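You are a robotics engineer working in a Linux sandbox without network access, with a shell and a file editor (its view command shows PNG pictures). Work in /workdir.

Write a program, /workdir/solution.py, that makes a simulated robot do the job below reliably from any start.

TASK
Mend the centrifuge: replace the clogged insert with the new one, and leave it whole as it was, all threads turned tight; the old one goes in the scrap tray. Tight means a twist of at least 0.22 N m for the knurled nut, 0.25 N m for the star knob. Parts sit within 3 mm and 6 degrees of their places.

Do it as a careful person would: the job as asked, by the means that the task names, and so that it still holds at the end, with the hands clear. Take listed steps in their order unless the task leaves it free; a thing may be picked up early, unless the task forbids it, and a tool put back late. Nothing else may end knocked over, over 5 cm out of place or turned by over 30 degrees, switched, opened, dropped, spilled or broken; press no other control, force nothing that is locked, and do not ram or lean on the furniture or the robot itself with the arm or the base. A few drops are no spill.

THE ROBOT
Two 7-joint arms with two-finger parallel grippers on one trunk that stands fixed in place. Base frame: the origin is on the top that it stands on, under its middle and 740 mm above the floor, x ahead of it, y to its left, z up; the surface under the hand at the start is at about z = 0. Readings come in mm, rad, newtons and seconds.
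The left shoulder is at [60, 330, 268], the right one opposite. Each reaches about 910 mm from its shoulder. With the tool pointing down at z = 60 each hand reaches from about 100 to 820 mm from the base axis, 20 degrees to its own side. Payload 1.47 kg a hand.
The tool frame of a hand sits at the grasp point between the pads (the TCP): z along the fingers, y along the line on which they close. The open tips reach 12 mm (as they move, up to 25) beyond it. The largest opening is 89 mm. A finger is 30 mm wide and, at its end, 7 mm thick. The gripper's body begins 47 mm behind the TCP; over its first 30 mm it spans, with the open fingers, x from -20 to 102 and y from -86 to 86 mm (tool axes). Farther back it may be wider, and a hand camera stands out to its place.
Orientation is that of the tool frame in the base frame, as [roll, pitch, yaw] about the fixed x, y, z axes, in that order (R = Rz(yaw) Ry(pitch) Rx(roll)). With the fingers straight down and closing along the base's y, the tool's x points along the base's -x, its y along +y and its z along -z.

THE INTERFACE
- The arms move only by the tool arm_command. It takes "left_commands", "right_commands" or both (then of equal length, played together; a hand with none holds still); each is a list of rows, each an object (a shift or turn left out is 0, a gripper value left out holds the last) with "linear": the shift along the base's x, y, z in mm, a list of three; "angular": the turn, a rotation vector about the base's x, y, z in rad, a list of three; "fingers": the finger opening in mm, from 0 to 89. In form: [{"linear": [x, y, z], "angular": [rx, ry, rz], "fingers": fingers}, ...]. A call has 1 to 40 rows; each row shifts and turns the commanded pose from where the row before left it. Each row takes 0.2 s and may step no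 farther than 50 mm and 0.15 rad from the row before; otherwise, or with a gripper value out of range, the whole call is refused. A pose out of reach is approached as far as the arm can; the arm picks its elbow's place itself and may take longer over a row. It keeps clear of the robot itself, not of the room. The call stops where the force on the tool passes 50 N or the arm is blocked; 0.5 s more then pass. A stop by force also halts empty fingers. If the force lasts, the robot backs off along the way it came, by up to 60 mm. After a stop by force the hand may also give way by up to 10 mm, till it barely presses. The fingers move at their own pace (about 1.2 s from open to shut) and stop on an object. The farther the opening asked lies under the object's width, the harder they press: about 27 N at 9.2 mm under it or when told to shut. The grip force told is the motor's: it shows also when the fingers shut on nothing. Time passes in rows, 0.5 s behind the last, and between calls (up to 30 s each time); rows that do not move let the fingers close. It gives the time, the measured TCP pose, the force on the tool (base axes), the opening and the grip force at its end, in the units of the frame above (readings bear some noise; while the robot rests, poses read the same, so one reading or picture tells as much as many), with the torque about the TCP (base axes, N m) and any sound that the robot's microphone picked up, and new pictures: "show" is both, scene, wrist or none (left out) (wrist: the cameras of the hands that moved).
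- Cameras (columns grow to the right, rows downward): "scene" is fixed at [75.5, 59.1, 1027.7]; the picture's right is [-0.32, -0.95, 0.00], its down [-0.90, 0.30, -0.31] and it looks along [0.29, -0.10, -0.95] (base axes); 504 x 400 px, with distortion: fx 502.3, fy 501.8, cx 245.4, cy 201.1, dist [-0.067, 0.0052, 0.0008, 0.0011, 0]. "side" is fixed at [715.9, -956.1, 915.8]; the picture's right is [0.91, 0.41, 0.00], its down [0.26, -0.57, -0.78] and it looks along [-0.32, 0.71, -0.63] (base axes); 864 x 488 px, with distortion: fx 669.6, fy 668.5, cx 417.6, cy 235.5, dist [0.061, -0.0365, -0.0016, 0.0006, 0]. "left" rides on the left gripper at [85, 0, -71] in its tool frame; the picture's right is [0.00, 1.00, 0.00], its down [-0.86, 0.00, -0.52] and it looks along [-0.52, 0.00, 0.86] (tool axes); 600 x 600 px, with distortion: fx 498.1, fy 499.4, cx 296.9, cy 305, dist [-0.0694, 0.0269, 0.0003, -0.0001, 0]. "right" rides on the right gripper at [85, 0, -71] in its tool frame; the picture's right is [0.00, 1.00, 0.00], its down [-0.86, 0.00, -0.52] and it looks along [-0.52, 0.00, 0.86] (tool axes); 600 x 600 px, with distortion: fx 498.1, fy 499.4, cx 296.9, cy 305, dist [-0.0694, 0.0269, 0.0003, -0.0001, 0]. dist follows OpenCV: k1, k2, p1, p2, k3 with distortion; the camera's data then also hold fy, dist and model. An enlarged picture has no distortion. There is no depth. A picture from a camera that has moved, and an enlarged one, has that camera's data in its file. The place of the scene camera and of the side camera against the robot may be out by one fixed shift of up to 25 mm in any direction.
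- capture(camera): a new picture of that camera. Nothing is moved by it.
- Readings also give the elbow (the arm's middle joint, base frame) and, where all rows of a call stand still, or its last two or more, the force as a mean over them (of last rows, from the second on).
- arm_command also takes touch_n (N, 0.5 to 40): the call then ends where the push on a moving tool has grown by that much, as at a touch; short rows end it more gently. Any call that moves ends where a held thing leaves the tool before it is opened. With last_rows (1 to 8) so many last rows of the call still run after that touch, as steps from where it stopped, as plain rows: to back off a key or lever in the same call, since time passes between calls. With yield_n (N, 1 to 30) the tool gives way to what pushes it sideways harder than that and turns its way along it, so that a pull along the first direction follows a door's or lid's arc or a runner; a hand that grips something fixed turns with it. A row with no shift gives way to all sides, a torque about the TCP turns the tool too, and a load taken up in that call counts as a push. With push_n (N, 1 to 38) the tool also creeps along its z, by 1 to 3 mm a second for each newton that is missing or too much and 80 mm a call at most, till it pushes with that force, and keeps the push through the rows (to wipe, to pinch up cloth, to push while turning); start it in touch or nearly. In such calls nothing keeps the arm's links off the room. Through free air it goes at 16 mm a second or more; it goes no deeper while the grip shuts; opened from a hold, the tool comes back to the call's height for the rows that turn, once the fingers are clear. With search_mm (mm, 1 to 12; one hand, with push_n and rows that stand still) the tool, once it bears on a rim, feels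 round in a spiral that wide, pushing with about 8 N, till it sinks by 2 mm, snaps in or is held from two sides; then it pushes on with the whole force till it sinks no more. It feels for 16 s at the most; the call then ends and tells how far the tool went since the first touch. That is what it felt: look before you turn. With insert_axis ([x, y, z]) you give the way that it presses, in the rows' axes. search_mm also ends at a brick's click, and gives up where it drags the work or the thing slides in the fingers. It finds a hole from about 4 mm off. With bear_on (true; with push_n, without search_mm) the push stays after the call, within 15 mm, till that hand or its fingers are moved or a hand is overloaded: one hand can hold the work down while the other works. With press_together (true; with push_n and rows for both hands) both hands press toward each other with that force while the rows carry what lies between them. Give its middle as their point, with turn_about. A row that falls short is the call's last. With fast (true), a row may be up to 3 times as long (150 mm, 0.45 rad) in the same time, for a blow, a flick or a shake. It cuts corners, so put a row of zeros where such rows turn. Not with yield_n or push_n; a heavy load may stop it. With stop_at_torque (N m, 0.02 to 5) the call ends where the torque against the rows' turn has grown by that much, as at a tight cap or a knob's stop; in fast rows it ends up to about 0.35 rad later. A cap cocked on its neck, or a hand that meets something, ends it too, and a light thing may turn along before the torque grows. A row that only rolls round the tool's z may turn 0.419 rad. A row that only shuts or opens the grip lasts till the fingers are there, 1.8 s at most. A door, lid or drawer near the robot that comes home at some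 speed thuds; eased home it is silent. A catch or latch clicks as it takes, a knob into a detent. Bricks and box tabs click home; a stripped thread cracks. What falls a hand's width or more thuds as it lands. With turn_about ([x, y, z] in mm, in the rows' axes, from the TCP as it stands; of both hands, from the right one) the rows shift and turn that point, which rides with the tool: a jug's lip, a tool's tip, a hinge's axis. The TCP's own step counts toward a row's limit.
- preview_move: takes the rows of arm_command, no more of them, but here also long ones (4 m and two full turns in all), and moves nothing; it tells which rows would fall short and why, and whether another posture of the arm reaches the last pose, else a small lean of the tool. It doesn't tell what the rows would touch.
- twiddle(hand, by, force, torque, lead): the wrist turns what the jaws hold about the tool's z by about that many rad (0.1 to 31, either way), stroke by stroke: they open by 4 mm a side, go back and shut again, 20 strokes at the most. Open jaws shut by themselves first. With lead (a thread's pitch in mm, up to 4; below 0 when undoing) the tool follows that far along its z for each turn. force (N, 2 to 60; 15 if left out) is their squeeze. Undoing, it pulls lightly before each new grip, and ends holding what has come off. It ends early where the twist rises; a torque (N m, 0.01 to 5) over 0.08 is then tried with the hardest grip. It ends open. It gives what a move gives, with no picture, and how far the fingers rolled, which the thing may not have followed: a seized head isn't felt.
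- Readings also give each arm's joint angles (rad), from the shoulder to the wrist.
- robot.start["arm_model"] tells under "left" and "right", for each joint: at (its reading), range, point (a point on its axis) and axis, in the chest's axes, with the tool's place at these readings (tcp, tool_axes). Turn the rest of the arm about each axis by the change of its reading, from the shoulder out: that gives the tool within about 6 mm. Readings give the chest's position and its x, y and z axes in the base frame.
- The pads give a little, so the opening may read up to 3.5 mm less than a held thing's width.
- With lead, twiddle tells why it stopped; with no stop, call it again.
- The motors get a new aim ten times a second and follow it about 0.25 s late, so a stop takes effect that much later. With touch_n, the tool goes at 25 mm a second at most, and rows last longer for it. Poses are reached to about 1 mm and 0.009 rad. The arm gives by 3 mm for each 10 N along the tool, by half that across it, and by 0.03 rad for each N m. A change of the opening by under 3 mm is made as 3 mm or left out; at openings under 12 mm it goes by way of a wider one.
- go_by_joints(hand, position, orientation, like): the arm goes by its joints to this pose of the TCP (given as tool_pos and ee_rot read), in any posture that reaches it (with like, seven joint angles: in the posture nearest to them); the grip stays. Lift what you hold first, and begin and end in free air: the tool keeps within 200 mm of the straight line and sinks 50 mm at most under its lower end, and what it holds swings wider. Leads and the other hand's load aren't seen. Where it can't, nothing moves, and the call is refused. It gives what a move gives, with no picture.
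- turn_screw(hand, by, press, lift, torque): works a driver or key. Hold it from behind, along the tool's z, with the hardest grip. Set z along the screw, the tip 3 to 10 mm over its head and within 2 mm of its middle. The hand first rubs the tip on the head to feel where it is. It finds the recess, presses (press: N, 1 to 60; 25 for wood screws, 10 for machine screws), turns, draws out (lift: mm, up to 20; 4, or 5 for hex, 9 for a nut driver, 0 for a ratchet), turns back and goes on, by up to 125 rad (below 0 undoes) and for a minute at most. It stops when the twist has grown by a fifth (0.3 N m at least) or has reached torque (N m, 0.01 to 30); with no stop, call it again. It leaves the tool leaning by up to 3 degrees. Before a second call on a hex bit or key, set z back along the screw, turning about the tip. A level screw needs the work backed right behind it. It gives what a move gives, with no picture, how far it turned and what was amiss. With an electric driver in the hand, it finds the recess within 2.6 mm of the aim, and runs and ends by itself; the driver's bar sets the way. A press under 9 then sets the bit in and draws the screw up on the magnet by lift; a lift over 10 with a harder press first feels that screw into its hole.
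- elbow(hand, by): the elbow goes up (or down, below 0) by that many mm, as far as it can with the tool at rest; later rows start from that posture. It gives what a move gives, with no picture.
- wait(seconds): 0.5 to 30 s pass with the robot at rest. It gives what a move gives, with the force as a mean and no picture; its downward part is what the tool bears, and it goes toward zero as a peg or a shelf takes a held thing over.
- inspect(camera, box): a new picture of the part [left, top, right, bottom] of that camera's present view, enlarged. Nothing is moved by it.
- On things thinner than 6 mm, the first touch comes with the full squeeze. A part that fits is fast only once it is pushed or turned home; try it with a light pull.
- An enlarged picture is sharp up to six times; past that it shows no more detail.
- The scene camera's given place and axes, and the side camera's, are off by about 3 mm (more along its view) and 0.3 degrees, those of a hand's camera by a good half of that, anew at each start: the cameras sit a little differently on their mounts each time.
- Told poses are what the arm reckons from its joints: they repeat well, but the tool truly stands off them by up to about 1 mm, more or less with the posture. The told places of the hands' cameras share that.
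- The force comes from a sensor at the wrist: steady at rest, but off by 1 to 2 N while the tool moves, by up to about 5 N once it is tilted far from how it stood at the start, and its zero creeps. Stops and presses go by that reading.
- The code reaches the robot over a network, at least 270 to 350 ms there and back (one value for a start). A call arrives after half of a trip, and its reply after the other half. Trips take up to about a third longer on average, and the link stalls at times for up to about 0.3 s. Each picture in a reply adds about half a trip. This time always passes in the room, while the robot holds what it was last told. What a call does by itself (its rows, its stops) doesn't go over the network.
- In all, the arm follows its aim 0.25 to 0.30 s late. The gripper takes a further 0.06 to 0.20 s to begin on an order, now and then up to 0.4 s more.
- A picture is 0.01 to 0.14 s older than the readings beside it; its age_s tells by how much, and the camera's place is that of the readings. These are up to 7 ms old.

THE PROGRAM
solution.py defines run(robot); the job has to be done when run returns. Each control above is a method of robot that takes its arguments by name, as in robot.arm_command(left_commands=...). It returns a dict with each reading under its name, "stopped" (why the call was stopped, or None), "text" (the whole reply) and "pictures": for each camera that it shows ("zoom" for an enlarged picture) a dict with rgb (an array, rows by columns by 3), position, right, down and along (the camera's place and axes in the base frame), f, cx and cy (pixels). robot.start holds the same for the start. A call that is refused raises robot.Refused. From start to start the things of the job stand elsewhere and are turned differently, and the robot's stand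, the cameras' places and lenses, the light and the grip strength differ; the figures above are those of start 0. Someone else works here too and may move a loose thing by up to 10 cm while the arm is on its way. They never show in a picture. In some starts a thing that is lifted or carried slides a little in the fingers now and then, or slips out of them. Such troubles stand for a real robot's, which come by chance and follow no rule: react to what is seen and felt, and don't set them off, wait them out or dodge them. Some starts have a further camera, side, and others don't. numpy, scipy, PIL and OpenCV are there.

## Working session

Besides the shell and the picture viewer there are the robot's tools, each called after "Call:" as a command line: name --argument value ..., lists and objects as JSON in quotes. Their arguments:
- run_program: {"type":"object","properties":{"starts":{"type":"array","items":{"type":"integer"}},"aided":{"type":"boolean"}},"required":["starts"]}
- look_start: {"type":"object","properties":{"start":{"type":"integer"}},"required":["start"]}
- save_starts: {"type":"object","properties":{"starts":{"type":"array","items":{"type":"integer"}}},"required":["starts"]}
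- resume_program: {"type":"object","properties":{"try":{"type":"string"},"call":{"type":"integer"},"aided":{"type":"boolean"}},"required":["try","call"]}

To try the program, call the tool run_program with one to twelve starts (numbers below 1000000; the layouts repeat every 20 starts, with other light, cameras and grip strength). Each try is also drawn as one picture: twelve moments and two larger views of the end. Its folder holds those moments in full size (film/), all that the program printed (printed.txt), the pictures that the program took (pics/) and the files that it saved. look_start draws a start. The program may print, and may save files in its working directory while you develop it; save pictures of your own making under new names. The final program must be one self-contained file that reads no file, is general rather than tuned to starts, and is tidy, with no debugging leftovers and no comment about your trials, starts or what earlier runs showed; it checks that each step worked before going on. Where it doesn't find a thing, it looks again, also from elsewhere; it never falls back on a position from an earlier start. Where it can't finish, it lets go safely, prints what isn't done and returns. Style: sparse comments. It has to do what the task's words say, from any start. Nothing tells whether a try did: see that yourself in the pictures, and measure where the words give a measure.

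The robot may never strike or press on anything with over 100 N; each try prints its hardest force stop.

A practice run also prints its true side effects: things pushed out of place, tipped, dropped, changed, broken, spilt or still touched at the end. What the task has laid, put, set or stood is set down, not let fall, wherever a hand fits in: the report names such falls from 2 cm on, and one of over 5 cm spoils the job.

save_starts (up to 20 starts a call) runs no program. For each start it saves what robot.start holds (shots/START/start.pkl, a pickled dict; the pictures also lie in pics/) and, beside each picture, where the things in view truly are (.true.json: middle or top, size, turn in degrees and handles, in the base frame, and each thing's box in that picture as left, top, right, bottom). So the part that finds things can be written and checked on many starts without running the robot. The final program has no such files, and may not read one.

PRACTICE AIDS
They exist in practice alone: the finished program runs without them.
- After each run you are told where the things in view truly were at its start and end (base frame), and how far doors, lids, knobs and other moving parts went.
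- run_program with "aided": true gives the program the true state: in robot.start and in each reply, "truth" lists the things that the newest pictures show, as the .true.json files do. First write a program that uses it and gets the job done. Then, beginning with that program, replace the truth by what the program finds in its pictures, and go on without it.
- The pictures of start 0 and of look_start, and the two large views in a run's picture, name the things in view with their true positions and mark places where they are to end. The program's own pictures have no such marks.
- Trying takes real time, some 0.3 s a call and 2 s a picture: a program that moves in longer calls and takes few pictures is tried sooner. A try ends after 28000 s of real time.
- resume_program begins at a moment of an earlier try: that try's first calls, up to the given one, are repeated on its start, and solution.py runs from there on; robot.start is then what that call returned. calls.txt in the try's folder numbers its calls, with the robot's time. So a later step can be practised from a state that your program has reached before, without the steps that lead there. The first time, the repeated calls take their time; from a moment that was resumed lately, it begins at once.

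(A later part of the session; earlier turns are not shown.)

Call:
run_program --starts '[137,138,139,140,141,142,143,144,145,146,147,148]' --aided false

```text
start 137: the program ran to its end; ended at 1149 s after 493 calls; force stops 0; side effects: none; picture: runs/040_start137/film.png
truly, at the start (base frame, mm): new insert middle [224.0, 156.0, 27.0], turned 114.0 degrees; outer cover middle [270.0, 0.0, 99.0], turned -90.0 degrees; star knob middle [270.0, 0.0, 180.0], turned -90.0 degrees; scrap tray top [270.0, -310.0, 4.0], turned -115.0 degrees; scrap tray middle [270.0, -310.0, 15.0], turned -115.0 degrees; leaflet middle [532.0, 117.0, 133.0], turned -84.0 degrees
truly, at the end (base frame, mm): new insert middle [270.0, 0.0, 67.0], turned 43.0 degrees; outer cover middle [270.0, 0.0, 99.0], turned -89.0 degrees; star knob middle [270.0, 0.0, 180.0], turned 78.0 degrees; clogged insert middle [274.0, -312.0, 31.0], turned 38.0 degrees; scrap tray top [270.0, -310.0, 4.0], turned -115.0 degrees; rotor liner box middle [560.0, -420.0, 35.0], turned -76.0 degrees
the new insert slipped out of the fingers; looking again
The centrifuge is mended.

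start 138: the program ran to its end; ended at 1121 s after 480 calls; force stops 0; side effects: none; picture: runs/040_start138/film.png
truly, at the start (base frame, mm): new insert middle [185.0, 274.0, 27.0], turned -128.0 degrees; outer cover middle [320.0, 100.0, 99.0], turned -90.0 degrees; star knob middle [320.0, 100.0, 180.0], turned -90.0 degrees; scrap tray top [149.0, -143.0, 4.0], turned -118.0 degrees; leaflet middle [524.0, 282.0, 133.0], turned -89.0 degrees
truly, at the end (base frame, mm): new insert middle [320.0, 101.0, 67.0], turned 49.0 degrees; outer cover middle [320.0, 100.0, 99.0], turned -89.0 degrees; star knob middle [320.0, 100.0, 180.0], turned 75.0 degrees; clogged insert middle [150.0, -146.0, 31.0], turned 66.0 degrees; scrap tray top [149.0, -143.0, 4.0], turned -118.0 degrees
The centrifuge is mended.

start 139: the program ran to its end; ended at 1144 s after 514 calls; force stops 0; side effects: none; picture: runs/040_start139/film.png
truly, at the start (base frame, mm): new insert middle [349.0, 321.0, 27.0], turned -124.0 degrees; outer cover middle [320.0, 100.0, 99.0], turned -90.0 degrees; star knob middle [320.0, 100.0, 180.0], turned -90.0 degrees; scrap tray top [146.0, -156.0, 4.0], turned -103.0 degrees; leaflet middle [576.0, 279.0, 133.0], turned -90.0 degrees
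truly, at the end (base frame, mm): new insert middle [320.0, 100.0, 67.0], turned -26.0 degrees; outer cover middle [320.0, 100.0, 99.0], turned -88.0 degrees; star knob middle [320.0, 100.0, 180.0], turned 76.0 degrees; clogged insert middle [146.0, -153.0, 31.0], turned -71.0 degrees; scrap tray top [146.0, -156.0, 4.0], turned -103.0 degrees
the separator cone is not where it was; looking again
the rotor cover slipped out of the fingers; looking again
The centrifuge is mended.

start 140: the program ran to its end; ended at 1081 s after 465 calls; force stops 0; side effects: none; picture: runs/040_start140/film.png
truly, at the start (base frame, mm): new insert middle [356.0, 93.0, 27.0], turned 122.0 degrees; outer cover middle [370.0, -50.0, 99.0], turned -90.0 degrees; star knob middle [370.0, -50.0, 180.0], turned -90.0 degrees; scrap tray top [283.0, -279.0, 4.0], turned -51.0 degrees; leaflet middle [618.0, 104.0, 133.0], turned -73.0 degrees; scrap tray middle [283.0, -279.0, 15.0], turned -51.0 degrees
truly, at the end (base frame, mm): new insert middle [370.0, -50.0, 67.0], turned 124.0 degrees; outer cover middle [370.0, -50.0, 99.0], turned -90.0 degrees; star knob middle [370.0, -50.0, 180.0], turned 122.0 degrees; clogged insert middle [282.0, -280.0, 31.0], turned 46.0 degrees; scrap tray top [283.0, -279.0, 4.0], turned -51.0 degrees; rotor liner box middle [660.0, -470.0, 35.0], turned -76.0 degrees
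The centrifuge is mended.

start 141: the program ran to its end; ended at 1033 s after 465 calls; force stops 0; side effects: none; picture: runs/040_start141/film.png
truly, at the start (base frame, mm): new insert middle [206.0, 212.0, 27.0], turned -10.0 degrees; outer cover middle [370.0, 50.0, 99.0], turned -90.0 degrees; star knob middle [370.0, 50.0, 180.0], turned -90.0 degrees; scrap tray top [391.0, -257.0, 4.0], turned -90.0 degrees; leaflet middle [562.0, 333.0, 133.0], turned -81.0 degrees; scrap tray middle [391.0, -257.0, 15.0], turned -90.0 degrees
truly, at the end (base frame, mm): new insert middle [370.0, 50.0, 67.0], turned 10.0 degrees; outer cover middle [370.0, 50.0, 99.0], turned -90.0 degrees; star knob middle [370.0, 50.0, 180.0], turned -47.0 degrees; clogged insert middle [389.0, -259.0, 31.0], turned -128.0 degrees; scrap tray top [391.0, -257.0, 4.0], turned -90.0 degrees
The centrifuge is mended.

start 142: the program ran to its end; ended at 1373 s after 598 calls; force stops 0; side effects: none; picture: runs/040_start142/film.png
truly, at the start (base frame, mm): new insert middle [216.0, 128.0, 27.0], turned -12.0 degrees; outer cover middle [320.0, 100.0, 99.0], turned -90.0 degrees; star knob middle [320.0, 100.0, 180.0], turned -90.0 degrees; scrap tray top [166.0, -114.0, 4.0], turned -94.0 degrees; leaflet middle [529.0, 418.0, 133.0], turned -86.0 degrees
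truly, at the end (base frame, mm): new insert middle [321.0, 100.0, 67.0], turned -129.0 degrees; outer cover middle [320.0, 100.0, 99.0], turned -87.0 degrees; star knob middle [320.0, 100.0, 180.0], turned 80.0 degrees; clogged insert middle [167.0, -115.0, 31.0], turned -70.0 degrees; scrap tray top [166.0, -114.0, 4.0], turned -94.0 degrees
the knurled nut slipped out of the fingers; looking again
the separator cone is not where it was; looking again
there is no way to the separator cone; looking again
the rotor cover slipped out of the fingers; looking again
The centrifuge is mended.

start 143: the program ran to its end; ended at 1160 s after 482 calls; force stops 0; side effects: none; picture: runs/040_start143/film.png
truly, at the start (base frame, mm): new insert middle [325.0, 173.0, 27.0], turned -113.0 degrees; outer cover middle [220.0, 100.0, 99.0], turned -90.0 degrees; star knob middle [220.0, 100.0, 180.0], turned -90.0 degrees; scrap tray top [170.0, -140.0, 4.0], turned -105.0 degrees; leaflet middle [504.0, 252.0, 133.0], turned -93.0 degrees; scrap tray middle [170.0, -140.0, 15.0], turned -105.0 degrees
truly, at the end (base frame, mm): new insert middle [220.0, 100.0, 67.0], turned -105.0 degrees; outer cover middle [220.0, 100.0, 99.0], turned -90.0 degrees; star knob middle [220.0, 100.0, 180.0], turned 90.0 degrees; clogged insert middle [168.0, -140.0, 31.0], turned -85.0 degrees; rotor liner box middle [510.0, -320.0, 35.0], turned -76.0 degrees
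The centrifuge is mended.

start 144: the program ran to its end; ended at 1117 s after 493 calls; force stops 0; side effects: none; picture: runs/040_start144/film.png
truly, at the start (base frame, mm): new insert middle [411.0, 277.0, 27.0], turned -63.0 degrees; outer cover middle [370.0, 150.0, 99.0], turned -90.0 degrees; star knob middle [370.0, 150.0, 180.0], turned -90.0 degrees; scrap tray top [193.0, -173.0, 4.0], turned -58.0 degrees; scrap tray middle [193.0, -173.0, 15.0], turned -58.0 degrees
truly, at the end (base frame, mm): new insert middle [369.0, 150.0, 67.0], turned 53.0 degrees; outer cover middle [370.0, 150.0, 99.0], turned -89.0 degrees; star knob middle [370.0, 150.0, 180.0], turned 134.0 degrees; clogged insert middle [194.0, -174.0, 31.0], turned -83.0 degrees; scrap tray top [193.0, -173.0, 4.0], turned -58.0 degrees
the star knob is not where it was; looking again
The centrifuge is mended.

start 145: the program ran to its end; ended at 1083 s after 467 calls; force stops 0; side effects: none; picture: runs/040_start145/film.png
truly, at the start (base frame, mm): new insert middle [344.0, 223.0, 27.0], turned -112.0 degrees; outer cover middle [370.0, 50.0, 99.0], turned -90.0 degrees; star knob middle [370.0, 50.0, 180.0], turned -90.0 degrees; scrap tray top [275.0, -177.0, 4.0], turned -63.0 degrees; scrap tray middle [275.0, -177.0, 15.0], turned -63.0 degrees; leaflet middle [656.0, 334.0, 133.0], turned -92.0 degrees
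truly, at the end (base frame, mm): new insert middle [370.0, 50.0, 67.0], turned -4.0 degrees; outer cover middle [370.0, 50.0, 99.0], turned -90.0 degrees; star knob middle [370.0, 50.0, 180.0], turned 72.0 degrees; clogged insert middle [276.0, -175.0, 31.0], turned 104.0 degrees; scrap tray top [275.0, -177.0, 4.0], turned -63.0 degrees
The centrifuge is mended.

start 146: the program ran to its end; ended at 1325 s after 603 calls; force stops 0; side effects: none; picture: runs/040_start146/film.png
truly, at the start (base frame, mm): new insert middle [207.0, 267.0, 27.0], turned -109.0 degrees; outer cover middle [320.0, 100.0, 99.0], turned -90.0 degrees; star knob middle [320.0, 100.0, 180.0], turned -90.0 degrees; scrap tray top [317.0, -233.0, 4.0], turned -109.0 degrees; leaflet middle [582.0, 223.0, 133.0], turned -89.0 degrees
truly, at the end (base frame, mm): new insert middle [320.0, 100.0, 67.0], turned -36.0 degrees; outer cover middle [320.0, 100.0, 99.0], turned -89.0 degrees; star knob middle [320.0, 100.0, 180.0], turned 79.0 degrees; clogged insert middle [316.0, -236.0, 31.0], turned 66.0 degrees; scrap tray top [317.0, -233.0, 4.0], turned -109.0 degrees
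the rotor cover slipped out of the fingers; looking again
the separator cone slipped out of the fingers; looking again
The centrifuge is mended.

start 147: the program ran to its end; ended at 1120 s after 472 calls; force stops 0; side effects: none; picture: runs/040_start147/film.png
truly, at the start (base frame, mm): new insert middle [182.0, 80.0, 27.0], turned -126.0 degrees; outer cover middle [320.0, -50.0, 99.0], turned -90.0 degrees; star knob middle [320.0, -50.0, 180.0], turned -90.0 degrees; scrap tray top [225.0, -388.0, 4.0], turned -114.0 degrees; leaflet middle [531.0, 244.0, 133.0], turned -85.0 degrees
truly, at the end (base frame, mm): new insert middle [320.0, -50.0, 67.0], turned 133.0 degrees; outer cover middle [320.0, -50.0, 99.0], turned -90.0 degrees; star knob middle [320.0, -50.0, 180.0], turned 129.0 degrees; clogged insert middle [224.0, -385.0, 31.0], turned 9.0 degrees; scrap tray top [225.0, -388.0, 4.0], turned -114.0 degrees; rotor liner box middle [610.0, -470.0, 35.0], turned -76.0 degrees
The centrifuge is mended.

start 148: the program ran to its end; ended at 1049 s after 456 calls; force stops 0; side effects: none; picture: runs/040_start148/film.png
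truly, at the start (base frame, mm): new insert middle [204.0, 110.0, 27.0], turned -2.0 degrees; outer cover middle [370.0, -100.0, 99.0], turned -90.0 degrees; star knob middle [370.0, -100.0, 180.0], turned -90.0 degrees; scrap tray top [218.0, -439.0, 4.0], turned -74.0 degrees; leaflet middle [568.0, 159.0, 133.0], turned -91.0 degrees
truly, at the end (base frame, mm): new insert middle [370.0, -100.0, 67.0], turned -7.0 degrees; outer cover middle [370.0, -100.0, 99.0], turned -89.0 degrees; star knob middle [370.0, -100.0, 180.0], turned 115.0 degrees; clogged insert middle [219.0, -436.0, 31.0], turned 49.0 degrees; scrap tray top [218.0, -439.0, 4.0], turned -74.0 degrees; rotor liner box middle [660.0, -520.0, 35.0], turned -76.0 degrees
The centrifuge is mended.
```

```bash
cd /workdir; cmp solution.py runs/040_start148/solution.py && echo identical; python3 - <<'E'
from PIL import Image, ImageDraw
W=Image.new("RGB",(4*430,3*342))
for k,s in enumerate(range(137,149)):
    im=Image.open(f"runs/040_start{s}/film.png").convert("RGB").crop((68,600,572,1000)).resize((430,342))
    ImageDraw.Draw(im).text((5,5),str(s),fill=(255,0,0))
    W.paste(im,((k%4)*430,(k//4)*342))
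W.save("dev/ends_040.png")
E
cat runs/037_start*/printed.txt runs/040_start*/printed.txt | sort | uniq -c; echo slips in:; grep -l slipped runs/037_start*/printed.txt runs/040_start*/printed.txt; echo moved in:; grep -l "not where" runs/037_start*/printed.txt runs/040_start*/printed.txt
```

```text
identical
     24 The centrifuge is mended.
      2 the knurled nut slipped out of the fingers; looking again
      1 the new insert slipped out of the fingers; looking again
      7 the rotor cover slipped out of the fingers; looking again
      5 the separator cone is not where it was; looking again
      1 the separator cone slipped out of the fingers; looking again
      1 the star knob is not where it was; looking again
      1 there is no way to the separator cone; looking again
slips in:
runs/037_start125/printed.txt
runs/037_start135/printed.txt
runs/040_start137/printed.txt
runs/040_start139/printed.txt
runs/040_start142/printed.txt
runs/040_start146/printed.txt
moved in:
runs/037_start130/printed.txt
runs/037_start133/printed.txt
runs/037_start136/printed.txt
runs/040_start139/printed.txt
runs/040_start142/printed.txt
runs/040_start144/printed.txt
```

View /workdir/dev/ends_040.png

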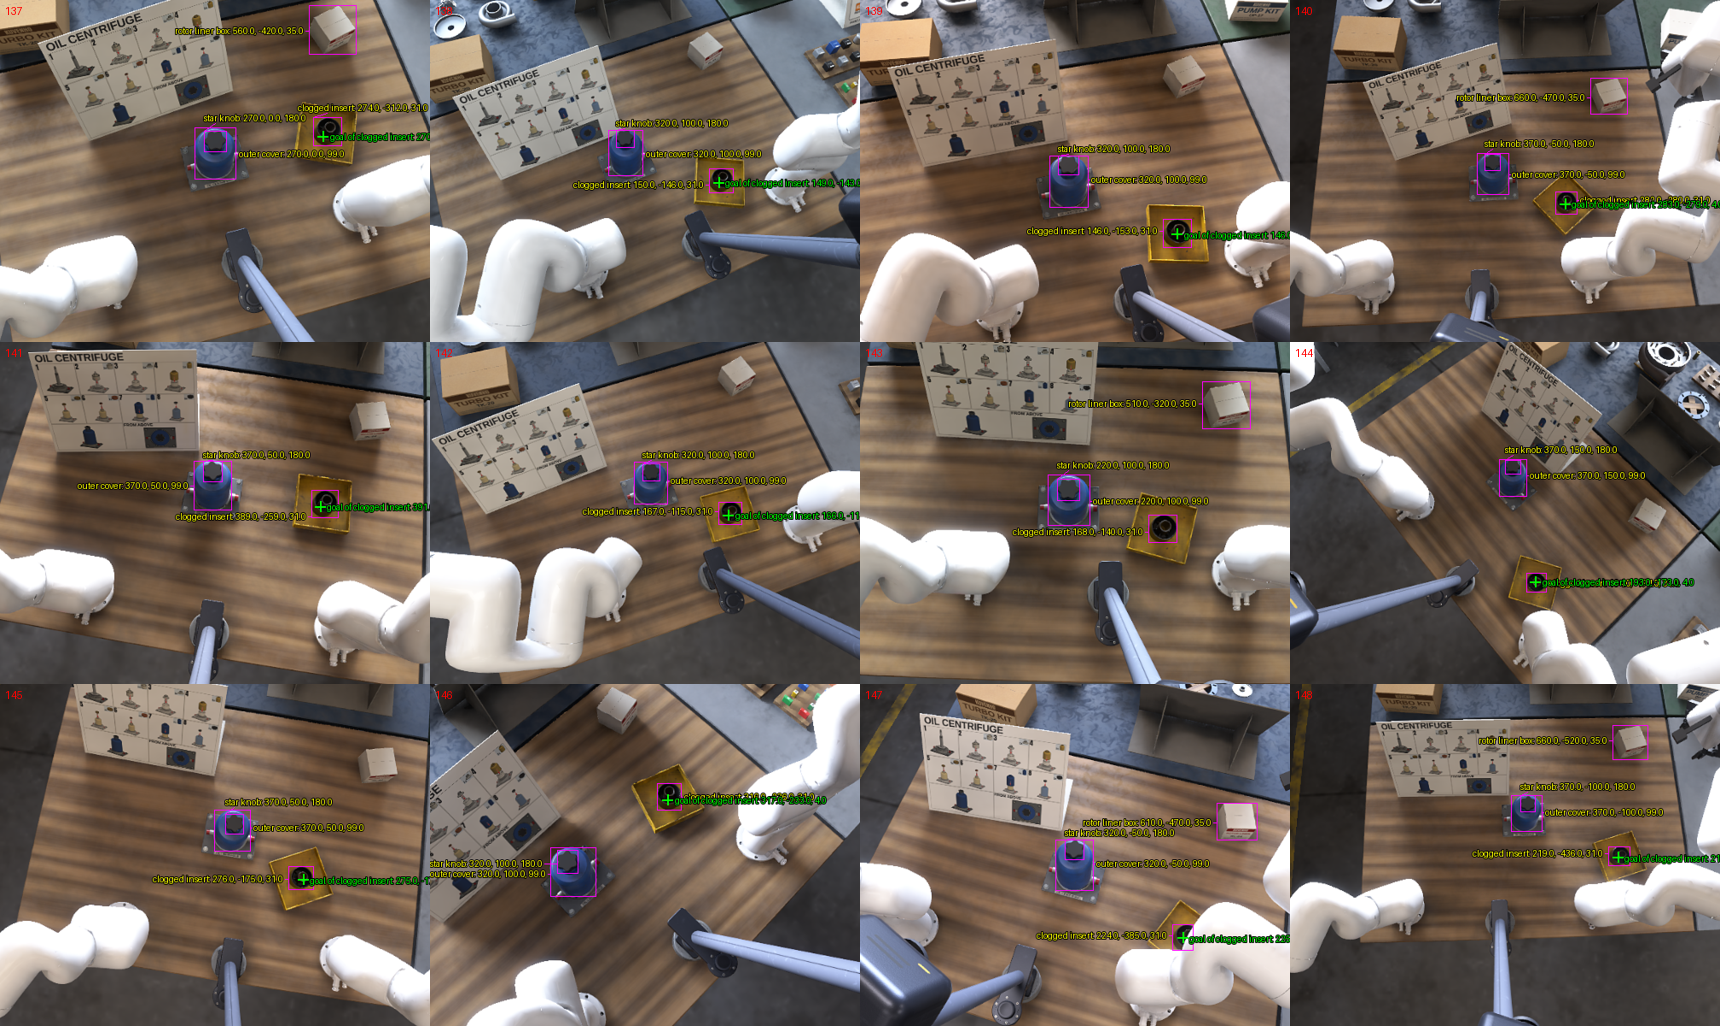

